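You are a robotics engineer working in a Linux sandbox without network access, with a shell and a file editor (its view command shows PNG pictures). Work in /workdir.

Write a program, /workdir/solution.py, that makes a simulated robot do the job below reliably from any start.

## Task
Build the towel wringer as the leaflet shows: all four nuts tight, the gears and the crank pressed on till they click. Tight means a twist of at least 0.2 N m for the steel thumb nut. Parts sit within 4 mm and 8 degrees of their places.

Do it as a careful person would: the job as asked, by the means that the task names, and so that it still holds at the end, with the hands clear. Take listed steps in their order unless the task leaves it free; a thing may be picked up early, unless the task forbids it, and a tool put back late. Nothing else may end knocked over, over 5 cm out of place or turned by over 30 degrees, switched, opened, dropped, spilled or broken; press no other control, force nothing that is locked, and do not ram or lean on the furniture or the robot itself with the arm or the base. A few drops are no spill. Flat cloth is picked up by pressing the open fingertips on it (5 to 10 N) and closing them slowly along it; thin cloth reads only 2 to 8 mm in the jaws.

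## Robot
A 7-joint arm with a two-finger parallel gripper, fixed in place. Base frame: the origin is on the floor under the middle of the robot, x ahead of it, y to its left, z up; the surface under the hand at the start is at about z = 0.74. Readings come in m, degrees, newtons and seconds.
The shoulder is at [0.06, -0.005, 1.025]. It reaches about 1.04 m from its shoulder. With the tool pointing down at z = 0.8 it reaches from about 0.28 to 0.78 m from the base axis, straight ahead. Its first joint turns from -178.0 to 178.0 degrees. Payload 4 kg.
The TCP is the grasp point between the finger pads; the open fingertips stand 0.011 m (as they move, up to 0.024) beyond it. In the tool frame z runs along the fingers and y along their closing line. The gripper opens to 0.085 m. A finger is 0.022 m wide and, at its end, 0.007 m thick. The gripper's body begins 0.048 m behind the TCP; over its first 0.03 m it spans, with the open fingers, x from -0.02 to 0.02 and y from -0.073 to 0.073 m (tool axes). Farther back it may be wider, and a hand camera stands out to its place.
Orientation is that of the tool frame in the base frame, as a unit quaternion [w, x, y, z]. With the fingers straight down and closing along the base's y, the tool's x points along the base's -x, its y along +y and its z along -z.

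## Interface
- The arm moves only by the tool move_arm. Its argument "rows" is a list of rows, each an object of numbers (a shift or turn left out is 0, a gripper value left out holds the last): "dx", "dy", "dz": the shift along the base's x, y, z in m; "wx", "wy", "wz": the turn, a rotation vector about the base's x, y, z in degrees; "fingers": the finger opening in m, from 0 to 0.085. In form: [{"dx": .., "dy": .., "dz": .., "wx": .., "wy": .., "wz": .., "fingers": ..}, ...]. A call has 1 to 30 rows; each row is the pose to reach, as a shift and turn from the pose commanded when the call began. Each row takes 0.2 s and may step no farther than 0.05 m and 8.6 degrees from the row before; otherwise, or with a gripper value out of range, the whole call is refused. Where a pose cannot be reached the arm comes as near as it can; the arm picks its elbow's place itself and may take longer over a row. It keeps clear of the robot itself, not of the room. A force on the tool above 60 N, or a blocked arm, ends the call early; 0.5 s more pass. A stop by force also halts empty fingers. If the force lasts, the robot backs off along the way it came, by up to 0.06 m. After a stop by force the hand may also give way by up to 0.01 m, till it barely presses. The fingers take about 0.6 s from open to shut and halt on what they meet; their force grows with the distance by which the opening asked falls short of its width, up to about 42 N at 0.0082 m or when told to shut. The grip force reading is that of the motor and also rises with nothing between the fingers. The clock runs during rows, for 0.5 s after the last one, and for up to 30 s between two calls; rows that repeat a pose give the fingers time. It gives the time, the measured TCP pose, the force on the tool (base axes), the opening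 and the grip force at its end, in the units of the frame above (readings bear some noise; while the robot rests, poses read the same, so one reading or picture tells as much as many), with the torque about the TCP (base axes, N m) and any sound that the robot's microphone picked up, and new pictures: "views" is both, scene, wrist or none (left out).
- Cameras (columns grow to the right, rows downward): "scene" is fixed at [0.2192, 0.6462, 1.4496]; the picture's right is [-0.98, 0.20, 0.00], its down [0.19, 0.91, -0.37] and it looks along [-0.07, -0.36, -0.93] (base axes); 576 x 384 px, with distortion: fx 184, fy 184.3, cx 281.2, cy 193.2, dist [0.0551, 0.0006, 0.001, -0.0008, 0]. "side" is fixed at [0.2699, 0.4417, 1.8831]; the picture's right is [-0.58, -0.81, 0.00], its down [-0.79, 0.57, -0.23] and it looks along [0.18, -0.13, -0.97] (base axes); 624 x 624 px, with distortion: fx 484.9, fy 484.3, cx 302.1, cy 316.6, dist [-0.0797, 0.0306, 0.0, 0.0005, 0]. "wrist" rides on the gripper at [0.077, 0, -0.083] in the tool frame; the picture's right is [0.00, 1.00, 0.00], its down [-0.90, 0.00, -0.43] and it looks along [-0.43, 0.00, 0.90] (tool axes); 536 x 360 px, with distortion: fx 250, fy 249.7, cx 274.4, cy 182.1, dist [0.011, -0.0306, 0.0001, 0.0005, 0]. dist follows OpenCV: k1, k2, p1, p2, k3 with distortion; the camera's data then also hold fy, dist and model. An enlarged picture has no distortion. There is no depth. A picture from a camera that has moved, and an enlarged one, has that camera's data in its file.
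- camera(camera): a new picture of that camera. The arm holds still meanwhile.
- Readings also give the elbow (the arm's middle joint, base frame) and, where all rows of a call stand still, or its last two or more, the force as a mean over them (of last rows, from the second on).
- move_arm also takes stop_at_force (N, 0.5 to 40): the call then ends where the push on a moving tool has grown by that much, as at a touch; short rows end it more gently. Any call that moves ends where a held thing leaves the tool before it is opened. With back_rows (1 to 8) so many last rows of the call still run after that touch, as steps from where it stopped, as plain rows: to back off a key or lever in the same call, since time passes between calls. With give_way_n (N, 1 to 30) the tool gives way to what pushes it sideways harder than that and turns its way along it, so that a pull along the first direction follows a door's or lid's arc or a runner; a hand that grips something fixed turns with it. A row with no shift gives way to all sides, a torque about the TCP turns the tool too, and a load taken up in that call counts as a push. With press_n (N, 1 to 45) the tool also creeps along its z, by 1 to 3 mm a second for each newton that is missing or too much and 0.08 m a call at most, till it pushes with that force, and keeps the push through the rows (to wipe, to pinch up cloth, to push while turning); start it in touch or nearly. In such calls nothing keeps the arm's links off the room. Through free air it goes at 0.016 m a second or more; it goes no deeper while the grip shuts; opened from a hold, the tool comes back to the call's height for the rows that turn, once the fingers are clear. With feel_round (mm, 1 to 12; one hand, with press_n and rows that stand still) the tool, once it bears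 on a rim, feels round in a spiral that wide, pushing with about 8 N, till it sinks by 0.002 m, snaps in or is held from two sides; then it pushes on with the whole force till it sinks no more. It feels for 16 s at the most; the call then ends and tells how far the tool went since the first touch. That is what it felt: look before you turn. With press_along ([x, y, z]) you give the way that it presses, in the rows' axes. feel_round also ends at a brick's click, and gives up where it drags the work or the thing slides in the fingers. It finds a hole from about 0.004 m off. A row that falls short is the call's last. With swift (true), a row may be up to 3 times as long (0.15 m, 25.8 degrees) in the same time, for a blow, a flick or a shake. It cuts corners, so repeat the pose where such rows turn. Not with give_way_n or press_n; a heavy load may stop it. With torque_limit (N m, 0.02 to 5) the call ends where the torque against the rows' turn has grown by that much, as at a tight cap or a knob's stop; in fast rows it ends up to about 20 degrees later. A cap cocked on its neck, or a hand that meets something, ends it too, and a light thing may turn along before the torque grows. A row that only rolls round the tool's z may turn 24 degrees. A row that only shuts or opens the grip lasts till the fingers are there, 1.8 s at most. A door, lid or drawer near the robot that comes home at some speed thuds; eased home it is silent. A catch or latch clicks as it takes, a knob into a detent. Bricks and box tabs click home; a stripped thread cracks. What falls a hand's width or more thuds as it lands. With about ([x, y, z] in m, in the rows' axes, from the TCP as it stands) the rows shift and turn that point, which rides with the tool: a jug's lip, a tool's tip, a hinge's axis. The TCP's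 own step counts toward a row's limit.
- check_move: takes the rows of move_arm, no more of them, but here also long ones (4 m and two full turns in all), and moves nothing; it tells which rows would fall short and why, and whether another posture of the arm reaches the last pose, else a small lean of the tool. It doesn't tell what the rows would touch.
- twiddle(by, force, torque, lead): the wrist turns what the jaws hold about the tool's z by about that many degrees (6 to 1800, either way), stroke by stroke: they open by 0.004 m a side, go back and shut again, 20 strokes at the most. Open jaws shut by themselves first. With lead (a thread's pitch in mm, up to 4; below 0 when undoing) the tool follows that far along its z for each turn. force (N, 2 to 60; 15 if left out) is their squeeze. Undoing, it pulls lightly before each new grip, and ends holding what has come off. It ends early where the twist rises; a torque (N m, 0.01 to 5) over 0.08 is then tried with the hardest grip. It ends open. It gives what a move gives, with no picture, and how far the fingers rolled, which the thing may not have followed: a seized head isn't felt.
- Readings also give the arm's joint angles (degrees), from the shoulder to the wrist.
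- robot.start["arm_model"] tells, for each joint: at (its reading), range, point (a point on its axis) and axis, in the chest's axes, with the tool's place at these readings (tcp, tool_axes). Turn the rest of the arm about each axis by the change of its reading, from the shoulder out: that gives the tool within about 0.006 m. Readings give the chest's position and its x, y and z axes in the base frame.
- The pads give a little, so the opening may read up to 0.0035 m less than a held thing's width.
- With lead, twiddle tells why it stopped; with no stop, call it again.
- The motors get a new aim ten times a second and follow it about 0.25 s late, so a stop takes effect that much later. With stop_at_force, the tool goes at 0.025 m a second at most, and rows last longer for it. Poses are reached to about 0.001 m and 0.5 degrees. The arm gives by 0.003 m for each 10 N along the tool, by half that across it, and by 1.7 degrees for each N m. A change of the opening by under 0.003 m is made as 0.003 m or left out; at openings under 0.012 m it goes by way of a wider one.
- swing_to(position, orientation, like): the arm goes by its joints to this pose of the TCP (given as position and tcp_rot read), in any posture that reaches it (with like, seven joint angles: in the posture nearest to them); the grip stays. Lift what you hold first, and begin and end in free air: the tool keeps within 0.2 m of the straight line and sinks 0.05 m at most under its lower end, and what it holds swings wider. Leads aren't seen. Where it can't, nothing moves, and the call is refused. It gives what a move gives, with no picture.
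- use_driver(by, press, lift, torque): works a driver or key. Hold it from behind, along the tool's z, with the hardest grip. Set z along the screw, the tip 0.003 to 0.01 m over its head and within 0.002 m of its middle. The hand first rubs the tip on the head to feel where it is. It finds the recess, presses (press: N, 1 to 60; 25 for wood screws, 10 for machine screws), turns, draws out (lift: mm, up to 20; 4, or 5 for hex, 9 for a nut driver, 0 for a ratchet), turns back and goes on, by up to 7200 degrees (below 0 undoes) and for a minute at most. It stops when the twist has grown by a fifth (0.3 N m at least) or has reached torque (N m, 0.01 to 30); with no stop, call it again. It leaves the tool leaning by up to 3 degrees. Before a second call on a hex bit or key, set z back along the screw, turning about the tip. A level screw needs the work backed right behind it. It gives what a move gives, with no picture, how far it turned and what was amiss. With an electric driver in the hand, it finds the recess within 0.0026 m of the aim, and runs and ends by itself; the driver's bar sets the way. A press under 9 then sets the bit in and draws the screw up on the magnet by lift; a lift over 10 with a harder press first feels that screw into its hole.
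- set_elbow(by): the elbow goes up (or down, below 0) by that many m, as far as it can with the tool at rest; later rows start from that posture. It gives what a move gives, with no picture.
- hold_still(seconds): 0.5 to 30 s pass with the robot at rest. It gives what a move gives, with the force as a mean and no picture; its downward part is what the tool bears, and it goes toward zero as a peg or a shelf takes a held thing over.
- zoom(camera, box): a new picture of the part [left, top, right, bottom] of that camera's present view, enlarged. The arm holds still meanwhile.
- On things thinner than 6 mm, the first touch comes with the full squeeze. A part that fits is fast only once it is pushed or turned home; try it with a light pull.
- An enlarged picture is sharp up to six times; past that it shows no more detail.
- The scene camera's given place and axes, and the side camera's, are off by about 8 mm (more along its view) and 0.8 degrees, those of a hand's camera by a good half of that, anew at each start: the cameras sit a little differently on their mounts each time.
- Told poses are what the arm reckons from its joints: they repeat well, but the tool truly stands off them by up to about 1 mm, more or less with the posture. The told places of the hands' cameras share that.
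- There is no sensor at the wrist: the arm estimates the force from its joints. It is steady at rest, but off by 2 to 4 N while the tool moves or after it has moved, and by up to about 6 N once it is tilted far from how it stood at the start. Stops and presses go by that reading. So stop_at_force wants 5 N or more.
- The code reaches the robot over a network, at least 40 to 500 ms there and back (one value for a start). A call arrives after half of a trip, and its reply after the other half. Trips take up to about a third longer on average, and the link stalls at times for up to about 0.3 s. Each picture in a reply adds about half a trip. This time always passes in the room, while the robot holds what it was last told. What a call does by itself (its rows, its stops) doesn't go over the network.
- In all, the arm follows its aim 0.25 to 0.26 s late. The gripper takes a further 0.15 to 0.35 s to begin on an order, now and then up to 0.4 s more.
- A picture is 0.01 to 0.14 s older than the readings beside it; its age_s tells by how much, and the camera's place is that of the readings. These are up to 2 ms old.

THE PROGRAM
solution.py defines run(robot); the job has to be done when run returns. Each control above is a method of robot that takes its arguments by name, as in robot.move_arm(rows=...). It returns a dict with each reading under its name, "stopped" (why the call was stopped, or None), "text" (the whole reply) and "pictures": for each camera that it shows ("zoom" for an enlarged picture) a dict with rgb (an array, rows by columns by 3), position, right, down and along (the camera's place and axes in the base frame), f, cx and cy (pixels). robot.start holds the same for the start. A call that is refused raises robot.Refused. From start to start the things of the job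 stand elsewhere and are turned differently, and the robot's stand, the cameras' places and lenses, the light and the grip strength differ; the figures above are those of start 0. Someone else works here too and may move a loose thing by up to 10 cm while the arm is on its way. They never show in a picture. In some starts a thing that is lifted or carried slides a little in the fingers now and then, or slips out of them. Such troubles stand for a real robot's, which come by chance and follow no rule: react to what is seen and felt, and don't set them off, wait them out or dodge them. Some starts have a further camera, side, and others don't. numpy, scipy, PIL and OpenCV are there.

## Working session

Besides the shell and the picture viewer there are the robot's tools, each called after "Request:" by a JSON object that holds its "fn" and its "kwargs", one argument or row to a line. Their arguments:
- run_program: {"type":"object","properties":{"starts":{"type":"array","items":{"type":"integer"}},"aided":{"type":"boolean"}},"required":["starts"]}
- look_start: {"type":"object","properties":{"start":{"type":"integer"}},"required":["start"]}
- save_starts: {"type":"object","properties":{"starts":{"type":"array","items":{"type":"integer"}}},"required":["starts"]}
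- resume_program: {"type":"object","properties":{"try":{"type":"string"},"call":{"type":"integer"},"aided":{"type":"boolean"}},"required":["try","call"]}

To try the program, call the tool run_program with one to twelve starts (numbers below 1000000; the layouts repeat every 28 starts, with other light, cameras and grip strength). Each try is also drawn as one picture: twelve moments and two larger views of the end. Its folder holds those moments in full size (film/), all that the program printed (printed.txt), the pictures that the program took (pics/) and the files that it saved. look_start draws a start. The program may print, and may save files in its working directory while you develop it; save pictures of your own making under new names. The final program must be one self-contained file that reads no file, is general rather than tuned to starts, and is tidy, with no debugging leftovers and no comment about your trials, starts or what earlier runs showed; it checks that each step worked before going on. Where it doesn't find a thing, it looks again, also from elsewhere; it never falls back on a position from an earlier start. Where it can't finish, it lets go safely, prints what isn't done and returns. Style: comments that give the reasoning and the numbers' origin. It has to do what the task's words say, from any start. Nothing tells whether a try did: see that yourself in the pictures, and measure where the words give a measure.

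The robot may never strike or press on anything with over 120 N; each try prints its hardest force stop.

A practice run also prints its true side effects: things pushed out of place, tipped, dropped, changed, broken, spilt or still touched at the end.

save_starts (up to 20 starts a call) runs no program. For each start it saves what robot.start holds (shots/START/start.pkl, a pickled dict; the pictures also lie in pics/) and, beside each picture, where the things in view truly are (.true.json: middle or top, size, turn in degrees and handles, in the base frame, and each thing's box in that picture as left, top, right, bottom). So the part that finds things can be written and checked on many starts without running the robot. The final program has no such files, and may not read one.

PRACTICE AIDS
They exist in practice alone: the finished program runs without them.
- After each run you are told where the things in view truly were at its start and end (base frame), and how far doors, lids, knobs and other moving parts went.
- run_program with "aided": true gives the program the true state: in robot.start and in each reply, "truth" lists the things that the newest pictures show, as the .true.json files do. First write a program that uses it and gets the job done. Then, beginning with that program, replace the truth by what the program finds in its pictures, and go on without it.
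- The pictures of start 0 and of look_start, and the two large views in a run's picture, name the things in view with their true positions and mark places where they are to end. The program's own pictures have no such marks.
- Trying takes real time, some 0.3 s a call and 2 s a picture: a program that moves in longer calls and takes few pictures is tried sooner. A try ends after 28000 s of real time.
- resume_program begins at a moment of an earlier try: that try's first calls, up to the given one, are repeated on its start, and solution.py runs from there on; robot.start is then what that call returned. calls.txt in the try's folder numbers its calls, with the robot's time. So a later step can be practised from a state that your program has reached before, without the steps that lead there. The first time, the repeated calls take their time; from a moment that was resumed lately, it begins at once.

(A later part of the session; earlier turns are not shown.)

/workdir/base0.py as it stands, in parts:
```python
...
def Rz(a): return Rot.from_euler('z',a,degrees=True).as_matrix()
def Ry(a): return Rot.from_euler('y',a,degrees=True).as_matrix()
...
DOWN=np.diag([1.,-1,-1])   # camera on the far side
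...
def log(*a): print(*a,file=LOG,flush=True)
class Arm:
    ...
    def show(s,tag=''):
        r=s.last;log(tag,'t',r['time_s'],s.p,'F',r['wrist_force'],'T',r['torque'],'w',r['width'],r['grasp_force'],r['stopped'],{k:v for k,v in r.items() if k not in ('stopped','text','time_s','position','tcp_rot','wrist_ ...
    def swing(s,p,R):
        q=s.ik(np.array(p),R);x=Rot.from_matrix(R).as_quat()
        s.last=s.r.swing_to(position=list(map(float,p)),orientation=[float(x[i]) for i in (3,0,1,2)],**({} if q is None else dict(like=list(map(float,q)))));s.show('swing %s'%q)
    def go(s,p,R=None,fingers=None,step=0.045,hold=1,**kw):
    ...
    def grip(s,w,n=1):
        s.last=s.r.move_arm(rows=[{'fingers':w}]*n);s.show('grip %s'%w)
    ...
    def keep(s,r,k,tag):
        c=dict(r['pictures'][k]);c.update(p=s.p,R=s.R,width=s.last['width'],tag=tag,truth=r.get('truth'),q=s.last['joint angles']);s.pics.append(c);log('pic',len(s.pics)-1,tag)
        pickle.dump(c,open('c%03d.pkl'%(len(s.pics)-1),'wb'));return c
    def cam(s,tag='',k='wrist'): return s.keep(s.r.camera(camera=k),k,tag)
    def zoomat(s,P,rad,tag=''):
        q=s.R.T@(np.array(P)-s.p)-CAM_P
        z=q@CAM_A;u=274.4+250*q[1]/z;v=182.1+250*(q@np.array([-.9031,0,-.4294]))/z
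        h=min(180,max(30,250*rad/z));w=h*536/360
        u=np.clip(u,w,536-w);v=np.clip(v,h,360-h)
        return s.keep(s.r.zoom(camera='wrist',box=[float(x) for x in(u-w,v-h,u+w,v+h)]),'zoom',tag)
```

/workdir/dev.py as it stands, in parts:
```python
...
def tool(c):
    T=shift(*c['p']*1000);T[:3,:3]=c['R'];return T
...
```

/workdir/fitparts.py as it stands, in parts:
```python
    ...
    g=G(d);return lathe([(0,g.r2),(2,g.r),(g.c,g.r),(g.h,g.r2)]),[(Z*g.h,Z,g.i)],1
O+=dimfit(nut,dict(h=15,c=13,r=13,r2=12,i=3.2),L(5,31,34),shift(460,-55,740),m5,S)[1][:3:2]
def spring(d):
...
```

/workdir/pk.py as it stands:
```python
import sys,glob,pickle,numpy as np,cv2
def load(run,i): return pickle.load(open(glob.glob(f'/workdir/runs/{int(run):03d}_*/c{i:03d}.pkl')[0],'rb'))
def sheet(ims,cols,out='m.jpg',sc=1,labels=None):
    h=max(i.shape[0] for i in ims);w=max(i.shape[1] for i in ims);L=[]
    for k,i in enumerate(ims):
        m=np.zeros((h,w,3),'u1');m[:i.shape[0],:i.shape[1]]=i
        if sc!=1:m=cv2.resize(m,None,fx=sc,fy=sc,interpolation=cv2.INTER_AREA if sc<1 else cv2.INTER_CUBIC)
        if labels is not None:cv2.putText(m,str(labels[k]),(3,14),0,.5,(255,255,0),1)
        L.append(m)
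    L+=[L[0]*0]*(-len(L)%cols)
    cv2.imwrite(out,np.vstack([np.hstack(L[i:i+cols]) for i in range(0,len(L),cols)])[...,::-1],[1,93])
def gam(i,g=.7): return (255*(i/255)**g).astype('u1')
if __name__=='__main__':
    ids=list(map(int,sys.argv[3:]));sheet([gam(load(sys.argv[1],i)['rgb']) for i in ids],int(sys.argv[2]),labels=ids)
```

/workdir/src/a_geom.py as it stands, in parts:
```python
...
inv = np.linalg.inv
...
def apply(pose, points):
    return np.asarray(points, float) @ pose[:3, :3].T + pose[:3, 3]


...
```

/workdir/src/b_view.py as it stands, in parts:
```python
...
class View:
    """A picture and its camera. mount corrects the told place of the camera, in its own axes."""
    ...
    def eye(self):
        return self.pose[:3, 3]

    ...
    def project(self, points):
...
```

View /workdir/m1.jpg

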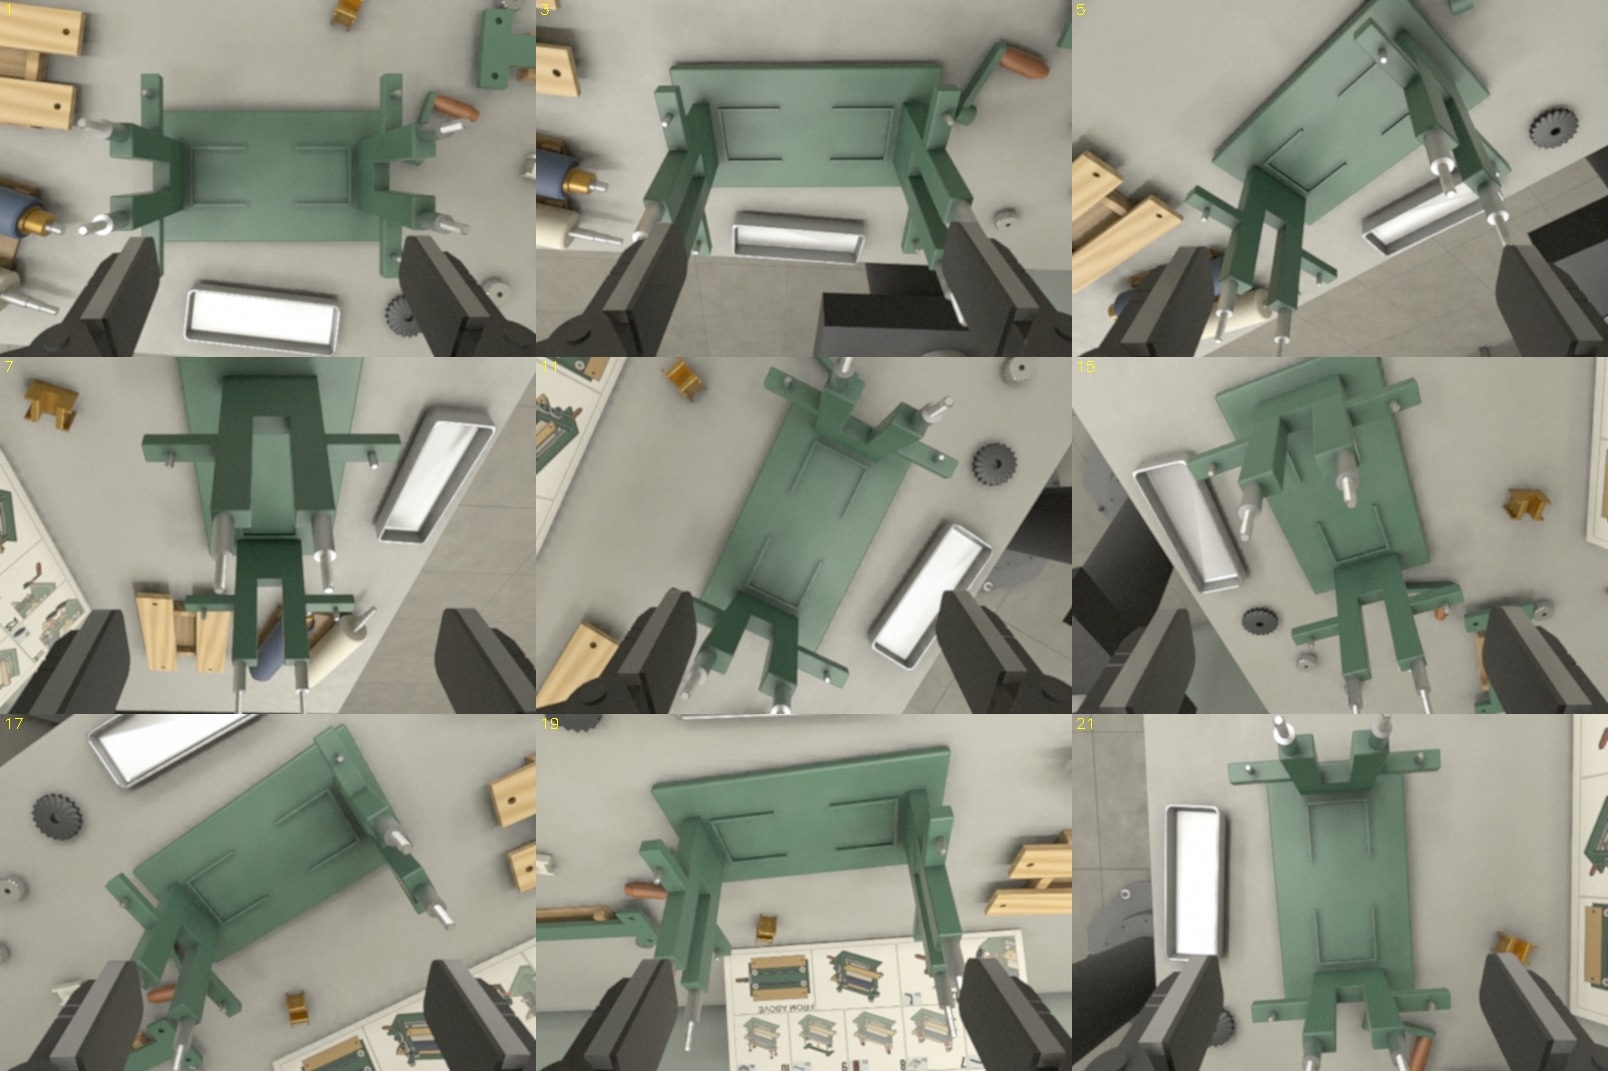

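```bash
cd /workdir; rm m1.jpg; sed -i 's/se3(m5)/se3(m5[:6])/; s/dict(h=15,c=13,r=13,r2=12,i=3.2)/dict(h=14,c=12,r=12.5,r2=11.3,i=3.2)/; s/shift(460,-55,740)/shift(459.7,-54.6,740.4)/' fitparts.py; sed -i 's/shift(459.7,-54.6,740.4),m5,S)/shift(459.7,-54.6,740.4),m5,S[2:])/' fitparts.py; python fitparts.py | sed -n '4p;11,$p'
```

```text
0.33   [459.23 -54.55 740.4 ] [0. 0. 0.] h=14.6 c=12.3 r=12.4 r2=12.3 i=3.2
[552.22 129.16 750.  ] [610.9  111.23 750.  ]
0.26   [554.52 128.21 750.83] [-0.9   2.84  0.53] L=61.1 H=16.0 R=11.0 w=7.1 a0=0.2 a1=6.7 h1=7.0 h2=45.2 h3=56.1 q0=7.2 q1=8.9 q2=9.5 q3=5.9 r=4.1
```

View /workdir/m1.jpg

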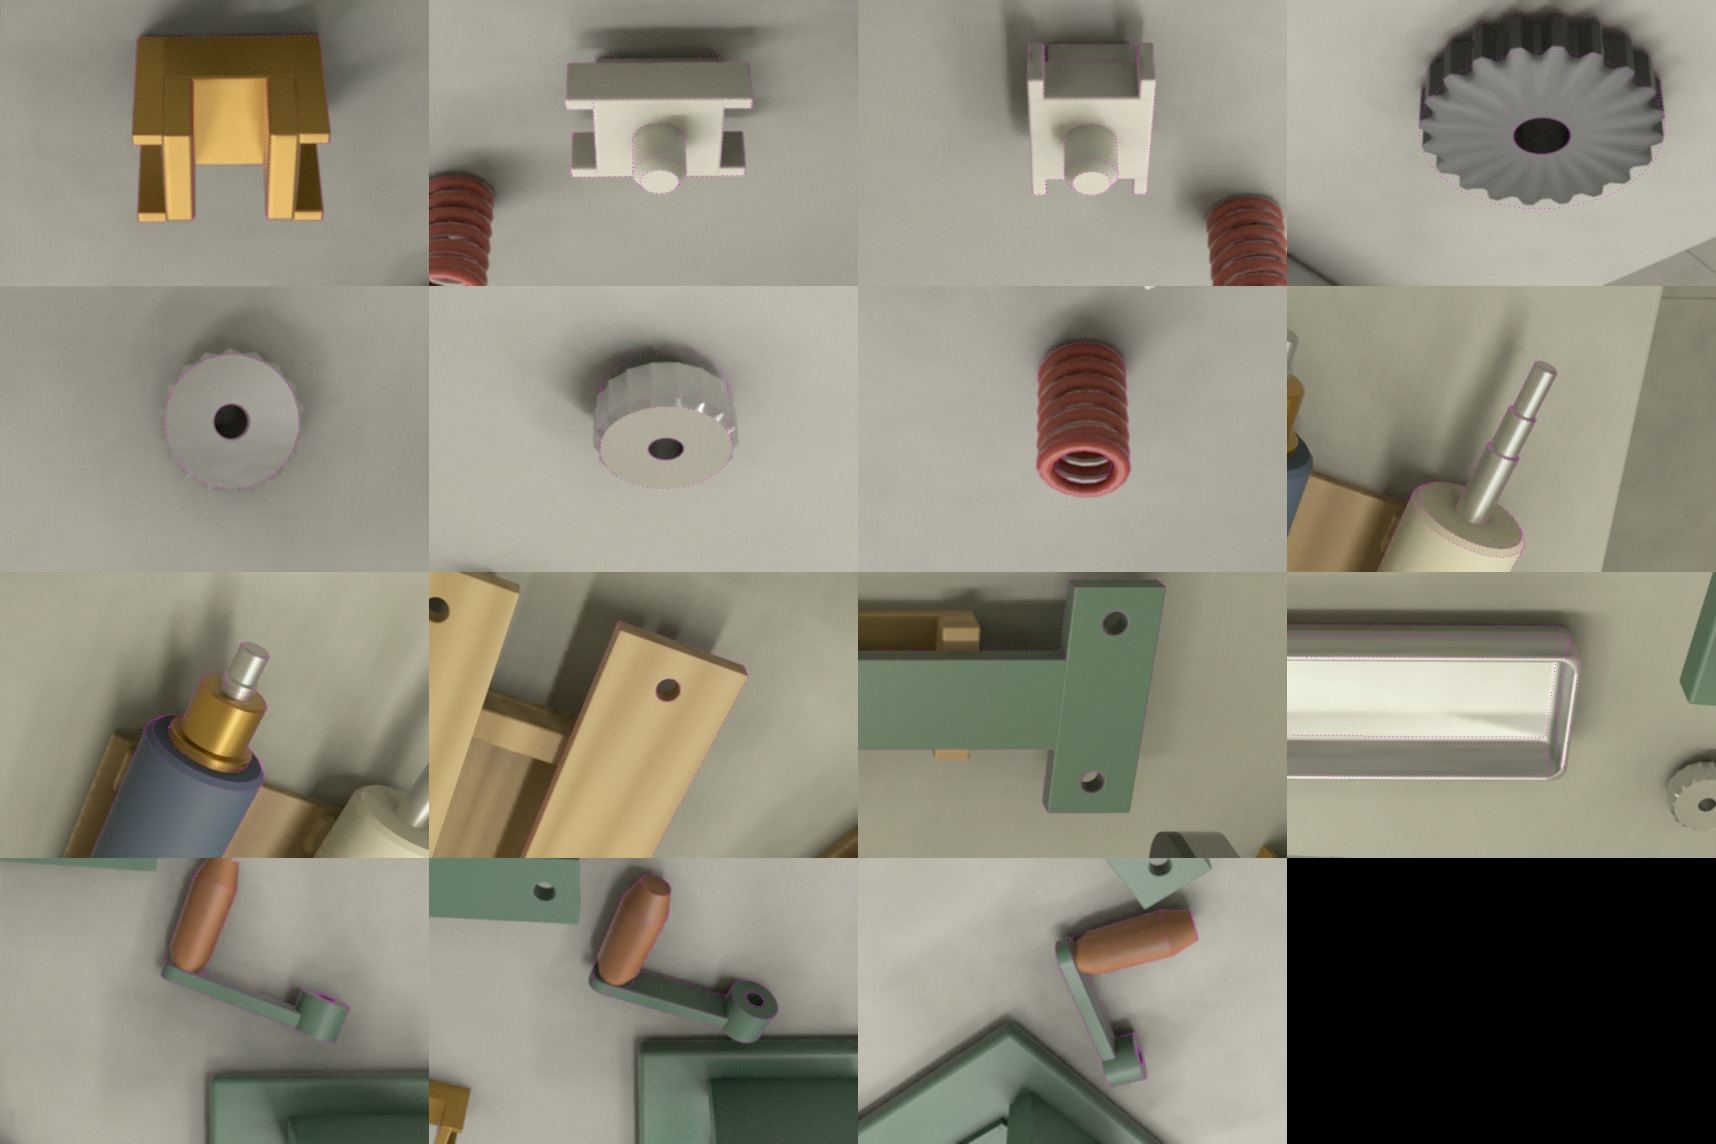

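```bash
cd /workdir
cat > body.py <<'E'
def run(robot):
    a=Arm(robot)
    T={}
    for t in robot.start['truth']:T.setdefault(t['name'],[]).append(t)
    a.swing([0.5,0.0,1.08],DOWN)
    c=robot.start['pictures']['scene']
    def ext(P,rad,k='scene'):
        c=robot.start['pictures'][k];q=P-c['position'];z=q@c['along'];u=c['cx']+c['f']*(q@c['right'])/z;v=c['cy']+c['f']*(q@c['down'])/z;h=c['f']*rad/z;H,W=c['rgb'].shape[:2];w=h*W/H
        try:a.keep(robot.zoom(camera=k,box=[float(x) for x in(max(0,u-w),max(0,v-h),min(W,u+w),min(H,v+h))]),'zoom','ext')
        except Exception as e:log('zoom',e)
    for roll,w in [(0,.085),(0,.024),(90,.024),(180,.046)]:
        R=Ry(-80)@DOWN@Rz(roll);a.go([.72,0,1.1],R,fingers=w,hold=4);ext(a.p-.1*R[:,2],.15,'side')
    a.go([.72,0,1.1],Ry(-80)@DOWN@Rz(90));a.go([0.5,0.0,1.08],DOWN);a.swing([0.5,0.0,1.08],DOWN)
    f=T['wringer frame'][0];F=np.array([.5023,.0915,.7405]);fy=-92.1;W=lambda *p:F+Rz(fy)@np.array(p)/1000
    def tr():
        r=robot.camera(camera='side');log('TRUTH',[(t['centre'],t['yaw'],t['tilt']) for t in r['truth'] if 'frame' in t['name']])
    R=Rz(fy)@DOWN
    a.go(W(100,0,280),R,fingers=.085);a.go(W(100,0,158),R,stop_at_force=10);a.grip(0,4);a.cam('gr')
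    for k in range(6):a.last=robot.move_arm(rows=[{'dz':.002}]*3);a.show('lift')
    a.last=robot.move_arm(rows=[{'dz':-.002*k} for k in range(1,6)]);a.show('down');tr()
    for k in range(2):a.go(a.p+[0,-.01,0],R,step=.004)
    tr()
    for k in range(3):a.go(a.p+[.02,0,0],R,step=.004)
    tr()
    p=a.p-.1*R[:,0]
    for k in range(1,5):R=Rz(fy+10*k)@DOWN;a.go(p+.1*R[:,0],R,step=.003)
    tr()
    a.grip(.085,3);a.go(a.p+[0,0,.1],R);tr()
E
cat base0.py body.py > solution.py
```

```text
(no output)
```

Request:
{"fn": "run_program", "kwargs": {
  "starts": [26],
  "aided": true
}}

```text
start 26: the program ran to its end; ended at 85 s after 39 calls; force stops 0; side effects: none; picture: runs/008_start26/film.png
truly, at the start (base frame, m): wringer frame middle [0.503, 0.093, 0.841], turned -92.0 degrees; drip pan middle [0.352, 0.093, 0.751], turned -87.0 degrees; bearing block middle [0.546, -0.446, 0.753], turned -106.0 degrees; pressure saddle middle [0.331, -0.244, 0.752], turned -72.0 degrees; coil spring middle [0.485, -0.069, 0.753], turned 155.0 degrees; bearing block middle [0.412, -0.097, 0.753], turned 33.0 degrees; pressure saddle middle [0.475, -0.403, 0.752], turned -67.0 degrees; coil spring middle [0.307, -0.387, 0.753], turned -80.0 degrees; lower roller middle [0.35, 0.385, 0.768], turned 161.0 degrees; upper roller middle [0.429, 0.367, 0.768], turned 160.0 degrees; feed board middle [0.537, 0.37, 0.762], turned -90.0 degrees; feed board middle [0.613, 0.37, 0.762], turned -90.0 degrees; bridge middle [0.645, -0.269, 0.762], turned -94.0 degrees; steel thumb nut middle [0.555, -0.139, 0.747], turned 75.0 degrees; steel thumb nut middle [0.459, -0.187, 0.747], turned 35.0 degrees; steel thumb nut middle [0.315, -0.045, 0.747], turned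 164.0 degrees
truly, at the end (base frame, m): wringer frame middle [0.571, 0.071, 0.841], turned -57.0 degrees; drip pan middle [0.352, 0.093, 0.751], turned -87.0 degrees; bearing block middle [0.546, -0.446, 0.753], turned -106.0 degrees; pressure saddle middle [0.331, -0.244, 0.752], turned -72.0 degrees; coil spring middle [0.486, -0.074, 0.753], turned 154.0 degrees; bearing block middle [0.412, -0.097, 0.753], turned 33.0 degrees; pressure saddle middle [0.475, -0.403, 0.752], turned -67.0 degrees; coil spring middle [0.307, -0.387, 0.753], turned -80.0 degrees; lower roller middle [0.35, 0.385, 0.768], turned 161.0 degrees; upper roller middle [0.429, 0.367, 0.768], turned 160.0 degrees; feed board middle [0.537, 0.37, 0.762], turned -90.0 degrees; feed board middle [0.613, 0.37, 0.762], turned -90.0 degrees; bridge middle [0.645, -0.269, 0.762], turned -94.0 degrees; steel thumb nut middle [0.555, -0.139, 0.747], turned 75.0 degrees; steel thumb nut middle [0.459, -0.187, 0.747], turned 35.0 degrees; steel thumb nut middle [0.315, -0.045, 0.747], turned 164.0 degrees
```

```bash
cd /workdir; tail -28 runs/008*/log.txt | sed "s/'joint angles[^]]*]//; s/'mean force[^]]*]//" | cut -c1-200; rm m.jpg; python - <<'E'
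from dev import *
I=[]
for i in range(4):
    c=load(8,i);v=View(c,np.eye(4));T=tool(c);ax=0 if i==2 else 1
    U,W=np.meshgrid(np.arange(-120,120,.6),np.arange(-260,40,.6));P=np.zeros(U.shape+(3,));P[...,ax]=U;P[...,2]=W
    im=gam(cv2.remap(v.rgb,v.project(apply(T,P)).astype('f4'),None,1),.55)
    for u in range(-100,101,20):
        for w in range(-240,40,20):cv2.circle(im,(int((u+120)/.6),int((w+260)/.6)),2 if u%100==0 and w%100==0 else 1,(255,0,255),-1)
    I.append(im);print(apply(inv(T),v.eye))
sheet(I,4)
E
```

```text
swing [-0.1791 17.6333  0.     78.9996  0.0023 83.3484  0.1794] t 35.0 [ 0.4996 -0.0002  1.0802] F [-1.5, 1.3, -0.9] T [-0.13, -0.22, -0.01] w 0.0461 0.0 None {}
go err [ 0.6 -0.3 -0.1] [ 0.09  0.4  -0.01] t 38.5 [ 0.4992 -0.0087  1.0204] F [-0.9, 1.1, 1.5] T [-0.22, -0.09, 0.23] w 0.0853 0.1 None {}
go err [-0.2  0.5 -0.3] [ 0.08 -0.24  0.16] t 44.4 [ 0.4984 -0.0079  0.8982] F [-0.2, 2.3, 1.6] T [-0.2, -0.19, 0.22] w 0.0853 0.1 None {}
grip 0 t 46.6 [ 0.4982 -0.008   0.9016] F [0.0, 2.4, 3.9] T [-0.24, -0.3, 0.26] w 0.072 31.4 None {, }
pic 4 gr
lift t 48.7 [ 0.4983 -0.0081  0.9015] F [2.9, 2.1, 5.4] T [-0.29, 1.32, -0.1] w 0.072 32.1 None {, }
lift t 50.1 [ 0.4982 -0.0081  0.9016] F [0.1, 1.8, -2.1] T [-0.2, -0.71, -0.2] w 0.072 31.5 None {, }
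lift t 51.6 [ 0.4981 -0.0082  0.902 ] F [3.4, 1.8, -5.7] T [-0.24, 0.87, -0.2] w 0.072 31.4 None {, }
lift t 53.1 [ 0.4978 -0.0084  0.9022] F [-0.6, 0.3, -7.5] T [-0.38, 0.73, -0.26] w 0.072 31.4 None {, }
lift t 54.6 [ 0.4981 -0.0085  0.9026] F [2.4, 1.0, -16.4] T [-0.36, 0.61, -0.32] w 0.072 31.4 None {, }
lift t 56.1 [ 0.498  -0.0079  0.9038] F [0.9, 2.3, -19.0] T [-0.39, -0.25, -0.19] w 0.072 31.2 None {, }
down t 58.0 [ 0.4981 -0.0088  0.9032] F [-4.2, 0.4, 3.0] T [-0.16, 0.8, 0.01] w 0.072 31.8 None {}
TRUTH [([0.503, 0.092, 0.841], -92.0, 0)]
go err [ 0.2  9.7 -0.3] [ 0.49 -0.01  0.16] t 60.3 [ 0.4983 -0.0091  0.9029] F [-3.7, 15.2, 2.3] T [-0.22, 0.43, -0.44] w 0.072 31.6 None {}
go err [ 1.   3.1 -1.3] [0.24 0.08 0.64] t 62.0 [ 0.4993 -0.016   0.9016] F [-0.8, 19.0, -0.6] T [-0.25, 0.61, 0.04] w 0.072 31.5 None {}
TRUTH [([0.502, 0.086, 0.841], -91.0, 0)]
go err [-3.9 -9.7 -0.1] [-0.88  0.42  1.7 ] t 64.8 [ 0.5154 -0.0257  0.9015] F [-11.8, 3.5, 1.8] T [-0.32, -0.28, 1.24] w 0.0728 32.2 None {}
go err [-6.5 -0.8  4. ] [-1.01  2.37  0.16] t 67.1 [ 0.5289 -0.0265  0.9055] F [-23.8, 1.7, 9.5] T [-0.67, 0.65, 1.39] w 0.0736 31.6 None {}
go err [ 4.6 -5.1 -2.5] [ 0.94 -1.64 -1.87] t 69.4 [ 0.5535 -0.0316  0.903 ] F [-15.9, -4.3, 5.5] T [-0.34, -0.22, 0.73] w 0.0736 32.1 None {}
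TRUTH [([0.534, 0.07, 0.841], -78.0, 0)]
go err [ 3.1  0.3 -1.7] [ 0.37 -0.62 -1.9 ] t 72.4 [ 0.574  -0.0304  0.9013] F [-7.3, -4.8, -0.8] T [0.38, 0.07, -0.22] w 0.0736 31.6 None {}
go err [ 0.9  0.9 -1.2] [ 0.01 -0.57  1.06] t 74.5 [ 0.5888 -0.0259  0.9018] F [-8.9, -3.6, -3.8] T [0.01, -0.83, 0.13] w 0.0728 32.2 None {}
go err [ 1.1 -2.6 -0.1] [-0.1   0.06 -0.83] t 76.8 [ 0.6051 -0.0226  0.9029] F [-2.8, -7.8, -8.7] T [0.44, -1.08, -0.02] w 0.072 31.5 None {}
go err [ 2.3 -0.  -0.3] [ 0.05  0.1  -0.98] t 79.4 [ 0.6209 -0.0106  0.9027] F [1.5, -6.0, -8.7] T [0.18, -0.94, -0.63] w 0.0728 31.8 None {}
TRUTH [([0.571, 0.071, 0.841], -57.0, 0)]
grip 0.085 t 83.0 [ 0.6208 -0.0105  0.9032] F [-1.8, -0.7, -0.3] T [0.1, -0.37, 0.21] w 0.0853 0.0 None {, }
go err [-2.5  5.2  0.7] [0.05 0.1  2.15] t 84.7 [ 0.6183 -0.0053  1.0039] F [-0.7, 1.0, -0.3] T [-0.21, -0.28, 0.11] w 0.0853 0.0 None {}
TRUTH [([0.571, 0.071, 0.841], -57.0, 0)]
[ 949.64    1.57 -937.64]
[ 949.48   -5.62 -937.48]
[  -8.52 -939.92 -947.6 ]
[-942.36   -0.95 -944.03]
```

View /workdir/m.jpg

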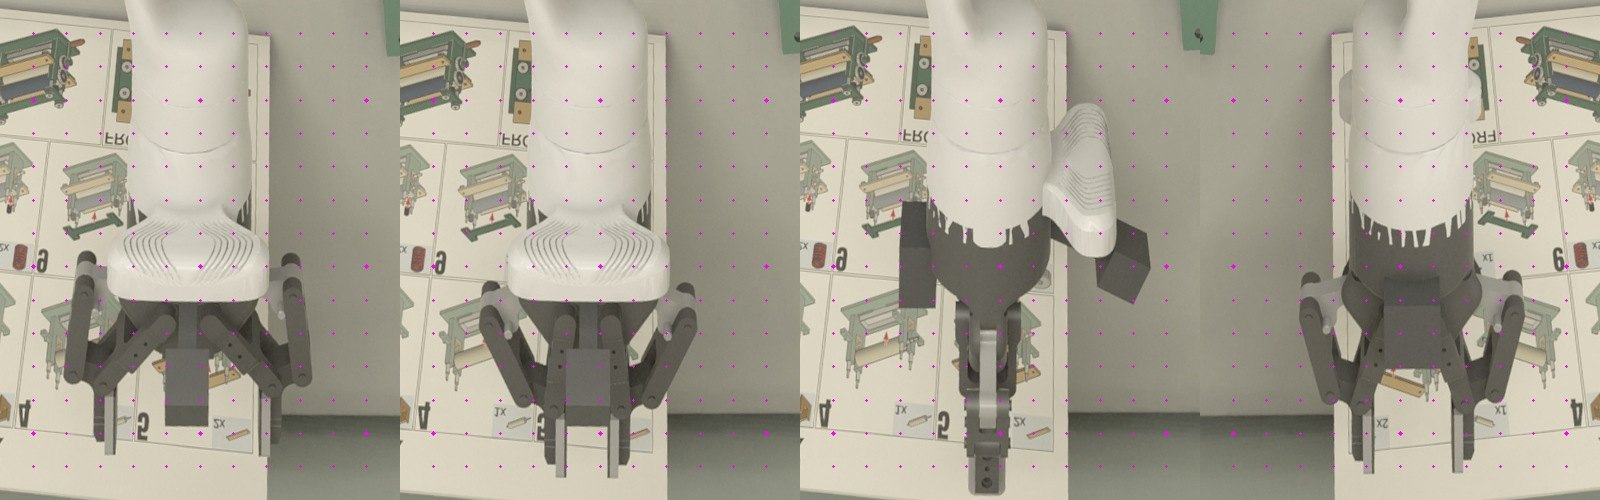

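```bash
cd /workdir
cat > body.py <<'E'
def run(robot):
    a=Arm(robot)
    f=[t for t in robot.start['truth'] if 'frame' in t['name']][0]['centre'];b=np.degrees(np.arctan2(f[1],f[0]-.06))
    for k,o in enumerate((40,12,-16,-44,-72)):
        R=Rz(b+o)@Ry(-35)@DOWN;p=Rz(b+o)@[.43,0,1.07]+[.06,0,0]
        if k==0:a.swing(p,R)
        else:a.go(p,R)
        a.cam('survey')
        if k in(2,3):
            for t in robot.start['truth']:
                P=t['centre']
                if t['size'][0]<.03 and abs(np.degrees(np.arctan2(P[1],P[0]-.06))-b-o)<14:a.zoomat(P,.02,t['name'])
E
cat base0.py body.py > solution.py
```

```text
(no output)
```

Request:
{"fn": "run_program", "kwargs": {
  "starts": [3,5,6,7,10,14,15,22],
  "aided": true
}}

```text
start 3: the program ran to its end; ended at 24 s after 19 calls; force stops 0; side effects: none; picture: runs/009_start3/film.png
truly, at the start (base frame, m): wringer frame middle [0.662, -0.239, 0.841], turned 148.0 degrees; drip pan middle [0.444, -0.145, 0.751], turned 63.0 degrees; bearing block middle [0.657, -0.472, 0.753], turned 62.0 degrees; pressure saddle middle [0.478, -0.356, 0.752], turned 35.0 degrees; coil spring middle [0.268, -0.53, 0.753], turned 114.0 degrees; bearing block middle [0.417, -0.392, 0.753], turned 55.0 degrees; pressure saddle middle [0.356, -0.268, 0.752], turned -144.0 degrees; coil spring middle [0.614, -0.435, 0.753], turned 0.0 degrees; lower roller middle [0.698, 0.117, 0.768], turned 135.0 degrees; upper roller middle [0.761, 0.067, 0.768], turned 135.0 degrees; feed board middle [0.89, -0.04, 0.762], turned -111.0 degrees; feed board middle [0.961, -0.066, 0.762], turned -111.0 degrees; bridge middle [0.47, -0.535, 0.762], turned -116.0 degrees; steel thumb nut middle [0.305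, -0.468, 0.747], turned 179.0 degrees; steel thumb nut middle [0.455, -0.264, 0.747], turned 103.0 degrees; steel thumb nut middle [0.318, -0.689, 0.747], turned 121.0 degrees
truly, at the end (base frame, m): wringer frame middle [0.662, -0.239, 0.841], turned 148.0 degrees; drip pan middle [0.444, -0.145, 0.751], turned 63.0 degrees; bearing block middle [0.657, -0.472, 0.753], turned 62.0 degrees; pressure saddle middle [0.478, -0.356, 0.752], turned 35.0 degrees; coil spring middle [0.268, -0.53, 0.753], turned 114.0 degrees; bearing block middle [0.417, -0.392, 0.753], turned 55.0 degrees; pressure saddle middle [0.356, -0.268, 0.752], turned -144.0 degrees; coil spring middle [0.614, -0.435, 0.753], turned 0.0 degrees; lower roller middle [0.698, 0.117, 0.768], turned 135.0 degrees; upper roller middle [0.761, 0.067, 0.768], turned 135.0 degrees; feed board middle [0.89, -0.04, 0.762], turned -111.0 degrees; feed board middle [0.961, -0.066, 0.762], turned -111.0 degrees; bridge middle [0.47, -0.535, 0.762], turned -116.0 degrees; steel thumb nut middle [0.305, -0.468, 0.747], turned 179.0 degrees; steel thumb nut middle [0.455, -0.264, 0.747], turned 103.0 degrees; steel thumb nut middle [0.318, -0.689, 0.747], turned 121.0 degrees

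start 5: the program ran to its end; ended at 18 s after 19 calls; force stops 0; side effects: none; picture: runs/009_start5/film.png
truly, at the start (base frame, m): wringer frame middle [0.397, 0.479, 0.841], turned -75.0 degrees; drip pan middle [0.247, 0.3, 0.751], turned -57.0 degrees; bearing block middle [0.546, 0.233, 0.753], turned -80.0 degrees; pressure saddle middle [0.396, 0.158, 0.752], turned -152.0 degrees; coil spring middle [0.746, 0.093, 0.753], turned -20.0 degrees; bearing block middle [0.749, 0.158, 0.753], turned 163.0 degrees; pressure saddle middle [0.469, 0.167, 0.752], turned -3.0 degrees; coil spring middle [0.572, 0.197, 0.753], turned -41.0 degrees; lower roller middle [0.034, 0.523, 0.768], turned -136.0 degrees; upper roller middle [0.085, 0.585, 0.768], turned -136.0 degrees; feed board middle [0.19, 0.719, 0.762], turned -57.0 degrees; feed board middle [0.254, 0.76, 0.762], turned -57.0 degrees; bridge middle [0.643, 0.313, 0.762], turned -42.0 degrees; steel thumb nut middle [0.439, 0.22, 0.747], turned -121.0 degrees; steel thumb nut middle [0.6, 0.407, 0.747], turned 174.0 degrees; steel thumb nut middle [0.486, 0.293, 0.747], turned -150.0 degrees
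truly, at the end (base frame, m): wringer frame middle [0.397, 0.479, 0.841], turned -75.0 degrees; drip pan middle [0.247, 0.3, 0.751], turned -57.0 degrees; bearing block middle [0.546, 0.233, 0.753], turned -80.0 degrees; pressure saddle middle [0.396, 0.158, 0.752], turned -152.0 degrees; coil spring middle [0.746, 0.093, 0.753], turned -20.0 degrees; bearing block middle [0.749, 0.158, 0.753], turned 163.0 degrees; pressure saddle middle [0.469, 0.167, 0.752], turned -3.0 degrees; coil spring middle [0.572, 0.197, 0.753], turned -41.0 degrees; lower roller middle [0.034, 0.523, 0.768], turned -136.0 degrees; upper roller middle [0.085, 0.585, 0.768], turned -136.0 degrees; feed board middle [0.19, 0.719, 0.762], turned -57.0 degrees; feed board middle [0.254, 0.76, 0.762], turned -57.0 degrees; bridge middle [0.643, 0.313, 0.762], turned -42.0 degrees; steel thumb nut middle [0.439, 0.22, 0.747], turned -121.0 degrees; steel thumb nut middle [0.6, 0.407, 0.747], turned 174.0 degrees; steel thumb nut middle [0.486, 0.293, 0.747], turned -150.0 degrees

start 6: the program ran to its end; ended at 20 s after 19 calls; force stops 0; side effects: none; picture: runs/009_start6/film.png
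truly, at the start (base frame, m): wringer frame middle [0.374, 0.548, 0.841], turned -136.0 degrees; drip pan middle [0.238, 0.365, 0.751], turned -52.0 degrees; bearing block middle [0.746, 0.169, 0.753], turned -115.0 degrees; pressure saddle middle [0.611, 0.236, 0.752], turned -115.0 degrees; coil spring middle [0.422, 0.293, 0.753], turned 151.0 degrees; bearing block middle [0.495, 0.148, 0.753], turned 151.0 degrees; pressure saddle middle [0.483, 0.353, 0.752], turned -94.0 degrees; coil spring middle [0.384, 0.213, 0.753], turned -148.0 degrees; lower roller middle [0.035, 0.628, 0.768], turned -117.0 degrees; upper roller middle [0.065, 0.703, 0.768], turned -118.0 degrees; feed board middle [0.235, 0.742, 0.762], turned -26.0 degrees; feed board middle [0.269, 0.81, 0.762], turned -26.0 degrees; bridge middle [0.624, 0.369, 0.762], turned -44.0 degrees; steel thumb nut middle [0.569, 0.293, 0.747], turned 146.0 degrees; steel thumb nut middle [0.665, 0.599, 0.747], turned 69.0 degrees; steel thumb nut middle [0.391, 0.339, 0.747], turned 5.0 degrees
truly, at the end (base frame, m): wringer frame middle [0.374, 0.548, 0.841], turned -136.0 degrees; drip pan middle [0.238, 0.365, 0.751], turned -52.0 degrees; bearing block middle [0.746, 0.169, 0.753], turned -115.0 degrees; pressure saddle middle [0.611, 0.236, 0.752], turned -115.0 degrees; coil spring middle [0.422, 0.293, 0.753], turned 151.0 degrees; bearing block middle [0.495, 0.148, 0.753], turned 151.0 degrees; pressure saddle middle [0.483, 0.353, 0.752], turned -94.0 degrees; coil spring middle [0.384, 0.213, 0.753], turned -148.0 degrees; lower roller middle [0.035, 0.628, 0.768], turned -117.0 degrees; upper roller middle [0.065, 0.703, 0.768], turned -118.0 degrees; feed board middle [0.235, 0.742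, 0.762], turned -26.0 degrees; feed board middle [0.269, 0.81, 0.762], turned -26.0 degrees; bridge middle [0.624, 0.369, 0.762], turned -44.0 degrees; steel thumb nut middle [0.569, 0.293, 0.747], turned 146.0 degrees; steel thumb nut middle [0.665, 0.599, 0.747], turned 69.0 degrees; steel thumb nut middle [0.391, 0.339, 0.747], turned 5.0 degrees

start 7: the program ran to its end; ended at 24 s after 17 calls; force stops 0; side effects: none; picture: runs/009_start7/film.png
truly, at the start (base frame, m): wringer frame middle [0.618, 0.182, 0.841], turned 138.0 degrees; drip pan middle [0.389, 0.217, 0.751], turned -88.0 degrees; bearing block middle [0.339, -0.212, 0.753], turned 21.0 degrees; pressure saddle middle [0.562, -0.083, 0.752], turned -85.0 degrees; coil spring middle [0.472, -0.124, 0.753], turned 109.0 degrees; bearing block middle [0.734, -0.025, 0.753], turned 6.0 degrees; pressure saddle middle [0.629, -0.003, 0.752], turned 111.0 degrees; coil spring middle [0.381, -0.275, 0.753], turned -33.0 degrees; lower roller middle [0.43, 0.487, 0.768], turned -179.0 degrees; upper roller middle [0.511, 0.496, 0.768], turned -180.0 degrees; feed board middle [0.632, 0.482, 0.762], turned -79.0 degrees; feed board middle [0.706, 0.497, 0.762], turned -79.0 degrees; bridge middle [0.665, -0.15, 0.762], turned -90.0 degrees; steel thumb nut middle [0.396, -0.363, 0.747], turned -149.0 degrees; steel thumb nut middle [0.536, -0.037, 0.747], turned 35.0 degrees; steel thumb nut middle [0.36, -0.16, 0.747], turned 78.0 degrees
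truly, at the end (base frame, m): wringer frame middle [0.618, 0.182, 0.841], turned 138.0 degrees; drip pan middle [0.389, 0.217, 0.751], turned -88.0 degrees; bearing block middle [0.339, -0.212, 0.753], turned 21.0 degrees; pressure saddle middle [0.562, -0.083, 0.752], turned -85.0 degrees; coil spring middle [0.472, -0.124, 0.753], turned 109.0 degrees; bearing block middle [0.734, -0.025, 0.753], turned 6.0 degrees; pressure saddle middle [0.629, -0.003, 0.752], turned 111.0 degrees; coil spring middle [0.381, -0.275, 0.753], turned -33.0 degrees; lower roller middle [0.43, 0.487, 0.768], turned -179.0 degrees; upper roller middle [0.511, 0.496, 0.768], turned -180.0 degrees; feed board middle [0.632, 0.482, 0.762], turned -79.0 degrees; feed board middle [0.706, 0.497, 0.762], turned -79.0 degrees; bridge middle [0.665, -0.15, 0.762], turned -90.0 degrees; steel thumb nut middle [0.396, -0.363, 0.747], turned -149.0 degrees; steel thumb nut middle [0.536, -0.037, 0.747], turned 35.0 degrees; steel thumb nut middle [0.36, -0.16, 0.747], turned 78.0 degrees

start 10: the program ran to its end; ended at 21 s after 18 calls; force stops 0; side effects: none; picture: runs/009_start10/film.png
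truly, at the start (base frame, m): wringer frame middle [0.585, 0.282, 0.841], turned -1.0 degrees; drip pan middle [0.367, 0.224, 0.751], turned -86.0 degrees; bearing block middle [0.579, -0.209, 0.753], turned -162.0 degrees; pressure saddle middle [0.756, 0.148, 0.752], turned -27.0 degrees; coil spring middle [0.355, 0.102, 0.753], turned -67.0 degrees; bearing block middle [0.344, -0.064, 0.753], turned -180.0 degrees; pressure saddle middle [0.366, -0.001, 0.752], turned -79.0 degrees; coil spring middle [0.691, 0.116, 0.753], turned 84.0 degrees; lower roller middle [0.393, 0.505, 0.768], turned 179.0 degrees; upper roller middle [0.473, 0.512, 0.768], turned 178.0 degrees; feed board middle [0.693, 0.515, 0.762], turned -82.0 degrees; feed board middle [0.768, 0.525, 0.762], turned -82.0 degrees; bridge middle [0.667, -0.058, 0.762], turned -84.0 degrees; steel thumb nut middle [0.675, -0.223, 0.747], turned -7.0 degrees; steel thumb nut middle [0.483, 0.085, 0.747], turned -39.0 degrees; steel thumb nut middle [0.408, -0.322, 0.747], turned -161.0 degrees
truly, at the end (base frame, m): wringer frame middle [0.585, 0.282, 0.841], turned -1.0 degrees; drip pan middle [0.367, 0.224, 0.751], turned -86.0 degrees; bearing block middle [0.579, -0.209, 0.753], turned -162.0 degrees; pressure saddle middle [0.756, 0.148, 0.752], turned -27.0 degrees; coil spring middle [0.355, 0.102, 0.753], turned -67.0 degrees; bearing block middle [0.344, -0.064, 0.753], turned -180.0 degrees; pressure saddle middle [0.366, -0.001, 0.752], turned -79.0 degrees; coil spring middle [0.691, 0.116, 0.753], turned 84.0 degrees; lower roller middle [0.393, 0.505, 0.768], turned 179.0 degrees; upper roller middle [0.473, 0.512, 0.768], turned 178.0 degrees; feed board middle [0.693,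 0.515, 0.762], turned -82.0 degrees; feed board middle [0.768, 0.525, 0.762], turned -82.0 degrees; bridge middle [0.667, -0.058, 0.762], turned -84.0 degrees; steel thumb nut middle [0.675, -0.223, 0.747], turned -7.0 degrees; steel thumb nut middle [0.483, 0.085, 0.747], turned -39.0 degrees; steel thumb nut middle [0.408, -0.322, 0.747], turned -161.0 degrees

start 14: the program ran to its end; ended at 17 s after 15 calls; force stops 0; side effects: none; picture: runs/009_start14/film.png
truly, at the start (base frame, m): wringer frame middle [0.565, 0.224, 0.841], turned 1.0 degrees; drip pan middle [0.367, 0.135, 0.751], turned -89.0 degrees; bearing block middle [0.335, -0.19, 0.753], turned -179.0 degrees; pressure saddle middle [0.449, -0.401, 0.752], turned -17.0 degrees; coil spring middle [0.433, -0.021, 0.753], turned -42.0 degrees; bearing block middle [0.567, 0.011, 0.753], turned -161.0 degrees; pressure saddle middle [0.572, -0.3, 0.752], turned -110.0 degrees; coil spring middle [0.448, 0.043, 0.753], turned 138.0 degrees; lower roller middle [0.371, 0.451, 0.768], turned -168.0 degrees; upper roller middle [0.448, 0.476, 0.768], turned -169.0 degrees; feed board middle [0.535, 0.473, 0.762], turned -90.0 degrees; feed board middle [0.611, 0.473, 0.762], turned -90.0 degrees; bridge middle [0.656, -0.146, 0.762], turned -95.0 degrees; steel thumb nut middle [0.363, -0.356, 0.747], turned 135.0 degrees; steel thumb nut middle [0.309, -0.286, 0.747], turned 88.0 degrees; steel thumb nut middle [0.572, -0.135, 0.747], turned 154.0 degrees
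truly, at the end (base frame, m): wringer frame middle [0.565, 0.224, 0.841], turned 1.0 degrees; drip pan middle [0.367, 0.135, 0.751], turned -89.0 degrees; bearing block middle [0.335, -0.19, 0.753], turned -179.0 degrees; pressure saddle middle [0.449, -0.401, 0.752], turned -17.0 degrees; coil spring middle [0.433, -0.021, 0.753], turned -42.0 degrees; bearing block middle [0.567, 0.011, 0.753], turned -161.0 degrees; pressure saddle middle [0.572, -0.3, 0.752], turned -110.0 degrees; coil spring middle [0.448, 0.043, 0.753], turned 138.0 degrees; lower roller middle [0.371, 0.451, 0.768], turned -168.0 degrees; upper roller middle [0.448, 0.476, 0.768], turned -169.0 degrees; feed board middle [0.535, 0.473, 0.762], turned -90.0 degrees; feed board middle [0.611, 0.473, 0.762], turned -90.0 degrees; bridge middle [0.656, -0.146, 0.762], turned -95.0 degrees; steel thumb nut middle [0.363, -0.356, 0.747], turned 135.0 degrees; steel thumb nut middle [0.309, -0.286, 0.747], turned 88.0 degrees; steel thumb nut middle [0.572, -0.135, 0.747], turned 154.0 degrees

start 15: the program ran to its end; ended at 25 s after 17 calls; force stops 0; side effects: none; picture: runs/009_start15/film.png
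truly, at the start (base frame, m): wringer frame middle [0.346, 0.431, 0.841], turned -45.0 degrees; drip pan middle [0.258, 0.261, 0.751], turned -42.0 degrees; bearing block middle [0.344, 0.609, 0.753], turned -32.0 degrees; pressure saddle middle [0.478, 0.54, 0.752], turned 58.0 degrees; coil spring middle [0.443, 0.056, 0.753], turned 141.0 degrees; bearing block middle [0.715, 0.254, 0.753], turned 129.0 degrees; pressure saddle middle [0.26, 0.351, 0.752], turned -8.0 degrees; coil spring middle [0.542, 0.491, 0.753], turned 62.0 degrees; lower roller middle [0.055, 0.545, 0.768], turned -139.0 degrees; upper roller middle [0.111, 0.603, 0.768], turned -140.0 degrees; feed board middle [0.226, 0.766, 0.762], turned -63.0 degrees; feed board middle [0.294, 0.8, 0.762], turned -63.0 degrees; bridge middle [0.573, 0.266, 0.762], turned -49.0 degrees; steel thumb nut middle [0.569, 0.1, 0.747], turned 33.0 degrees; steel thumb nut middle [0.476, 0.127, 0.747], turned 64.0 degrees; steel thumb nut middle [0.406, 0.24, 0.747], turned -125.0 degrees
truly, at the end (base frame, m): wringer frame middle [0.346, 0.431, 0.841], turned -45.0 degrees; drip pan middle [0.258, 0.261, 0.751], turned -42.0 degrees; bearing block middle [0.344, 0.609, 0.753], turned -32.0 degrees; pressure saddle middle [0.478, 0.54, 0.752], turned 58.0 degrees; coil spring middle [0.443, 0.056, 0.753], turned 141.0 degrees; bearing block middle [0.715, 0.254, 0.753], turned 129.0 degrees; pressure saddle middle [0.26, 0.351, 0.752], turned -8.0 degrees; coil spring middle [0.542, 0.491, 0.753], turned 62.0 degrees; lower roller middle [0.055, 0.545, 0.768], turned -139.0 degrees; upper roller middle [0.111, 0.603, 0.768], turned -140.0 degrees; feed board middle [0.226, 0.766, 0.762], turned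 -63.0 degrees; feed board middle [0.294, 0.8, 0.762], turned -63.0 degrees; bridge middle [0.573, 0.266, 0.762], turned -49.0 degrees; steel thumb nut middle [0.569, 0.1, 0.747], turned 33.0 degrees; steel thumb nut middle [0.476, 0.127, 0.747], turned 64.0 degrees; steel thumb nut middle [0.406, 0.24, 0.747], turned -125.0 degrees

start 22: the program ran to its end; ended at 17 s after 19 calls; force stops 0; side effects: none; picture: runs/009_start22/film.png
truly, at the start (base frame, m): wringer frame middle [0.616, 0.237, 0.841], turned -82.0 degrees; drip pan middle [0.424, 0.237, 0.751], turned -95.0 degrees; bearing block middle [0.545, -0.105, 0.753], turned -167.0 degrees; pressure saddle middle [0.416, -0.085, 0.752], turned 158.0 degrees; coil spring middle [0.582, -0.197, 0.753], turned -2.0 degrees; bearing block middle [0.453, -0.255, 0.753], turned 61.0 degrees; pressure saddle middle [0.753, 0.186, 0.752], turned -93.0 degrees; coil spring middle [0.785, 0.084, 0.753], turned -150.0 degrees; lower roller middle [0.44, 0.504, 0.768], turned -174.0 degrees; upper roller middle [0.519, 0.52, 0.768], turned -175.0 degrees; feed board middle [0.662, 0.519, 0.762], turned -88.0 degrees; feed board middle [0.738, 0.522, 0.762], turned -88.0 degrees; bridge middle [0.715, -0.1, 0.762], turned -90.0 degrees; steel thumb nut middle [0.642, 0.067, 0.747], turned 134.0 degrees; steel thumb nut middle [0.614, 0.014, 0.747], turned -39.0 degrees; steel thumb nut middle [0.924, 0.04, 0.747], turned -128.0 degrees
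truly, at the end (base frame, m): wringer frame middle [0.616, 0.237, 0.841], turned -82.0 degrees; drip pan middle [0.424, 0.237, 0.751], turned -95.0 degrees; bearing block middle [0.545, -0.105, 0.753], turned -167.0 degrees; pressure saddle middle [0.416, -0.085, 0.752], turned 158.0 degrees; coil spring middle [0.582, -0.197, 0.753], turned -2.0 degrees; bearing block middle [0.453, -0.255, 0.753], turned 61.0 degrees; pressure saddle middle [0.753, 0.186, 0.752], turned -93.0 degrees; coil spring middle [0.785, 0.084, 0.753], turned -150.0 degrees; lower roller middle [0.44, 0.504, 0.768], turned -174.0 degrees; upper roller middle [0.519, 0.52, 0.768], turned -175.0 degrees; feed board middle [0.662, 0.519, 0.762], turned -88.0 degrees; feed board middle [0.738, 0.522, 0.762], turned -88.0 degrees; bridge middle [0.715, -0.1, 0.762], turned -90.0 degrees; steel thumb nut middle [0.642, 0.067, 0.747], turned 134.0 degrees; steel thumb nut middle [0.614, 0.014, 0.747], turned -39.0 degrees; steel thumb nut middle [0.924, 0.04, 0.747], turned -128.0 degrees
```

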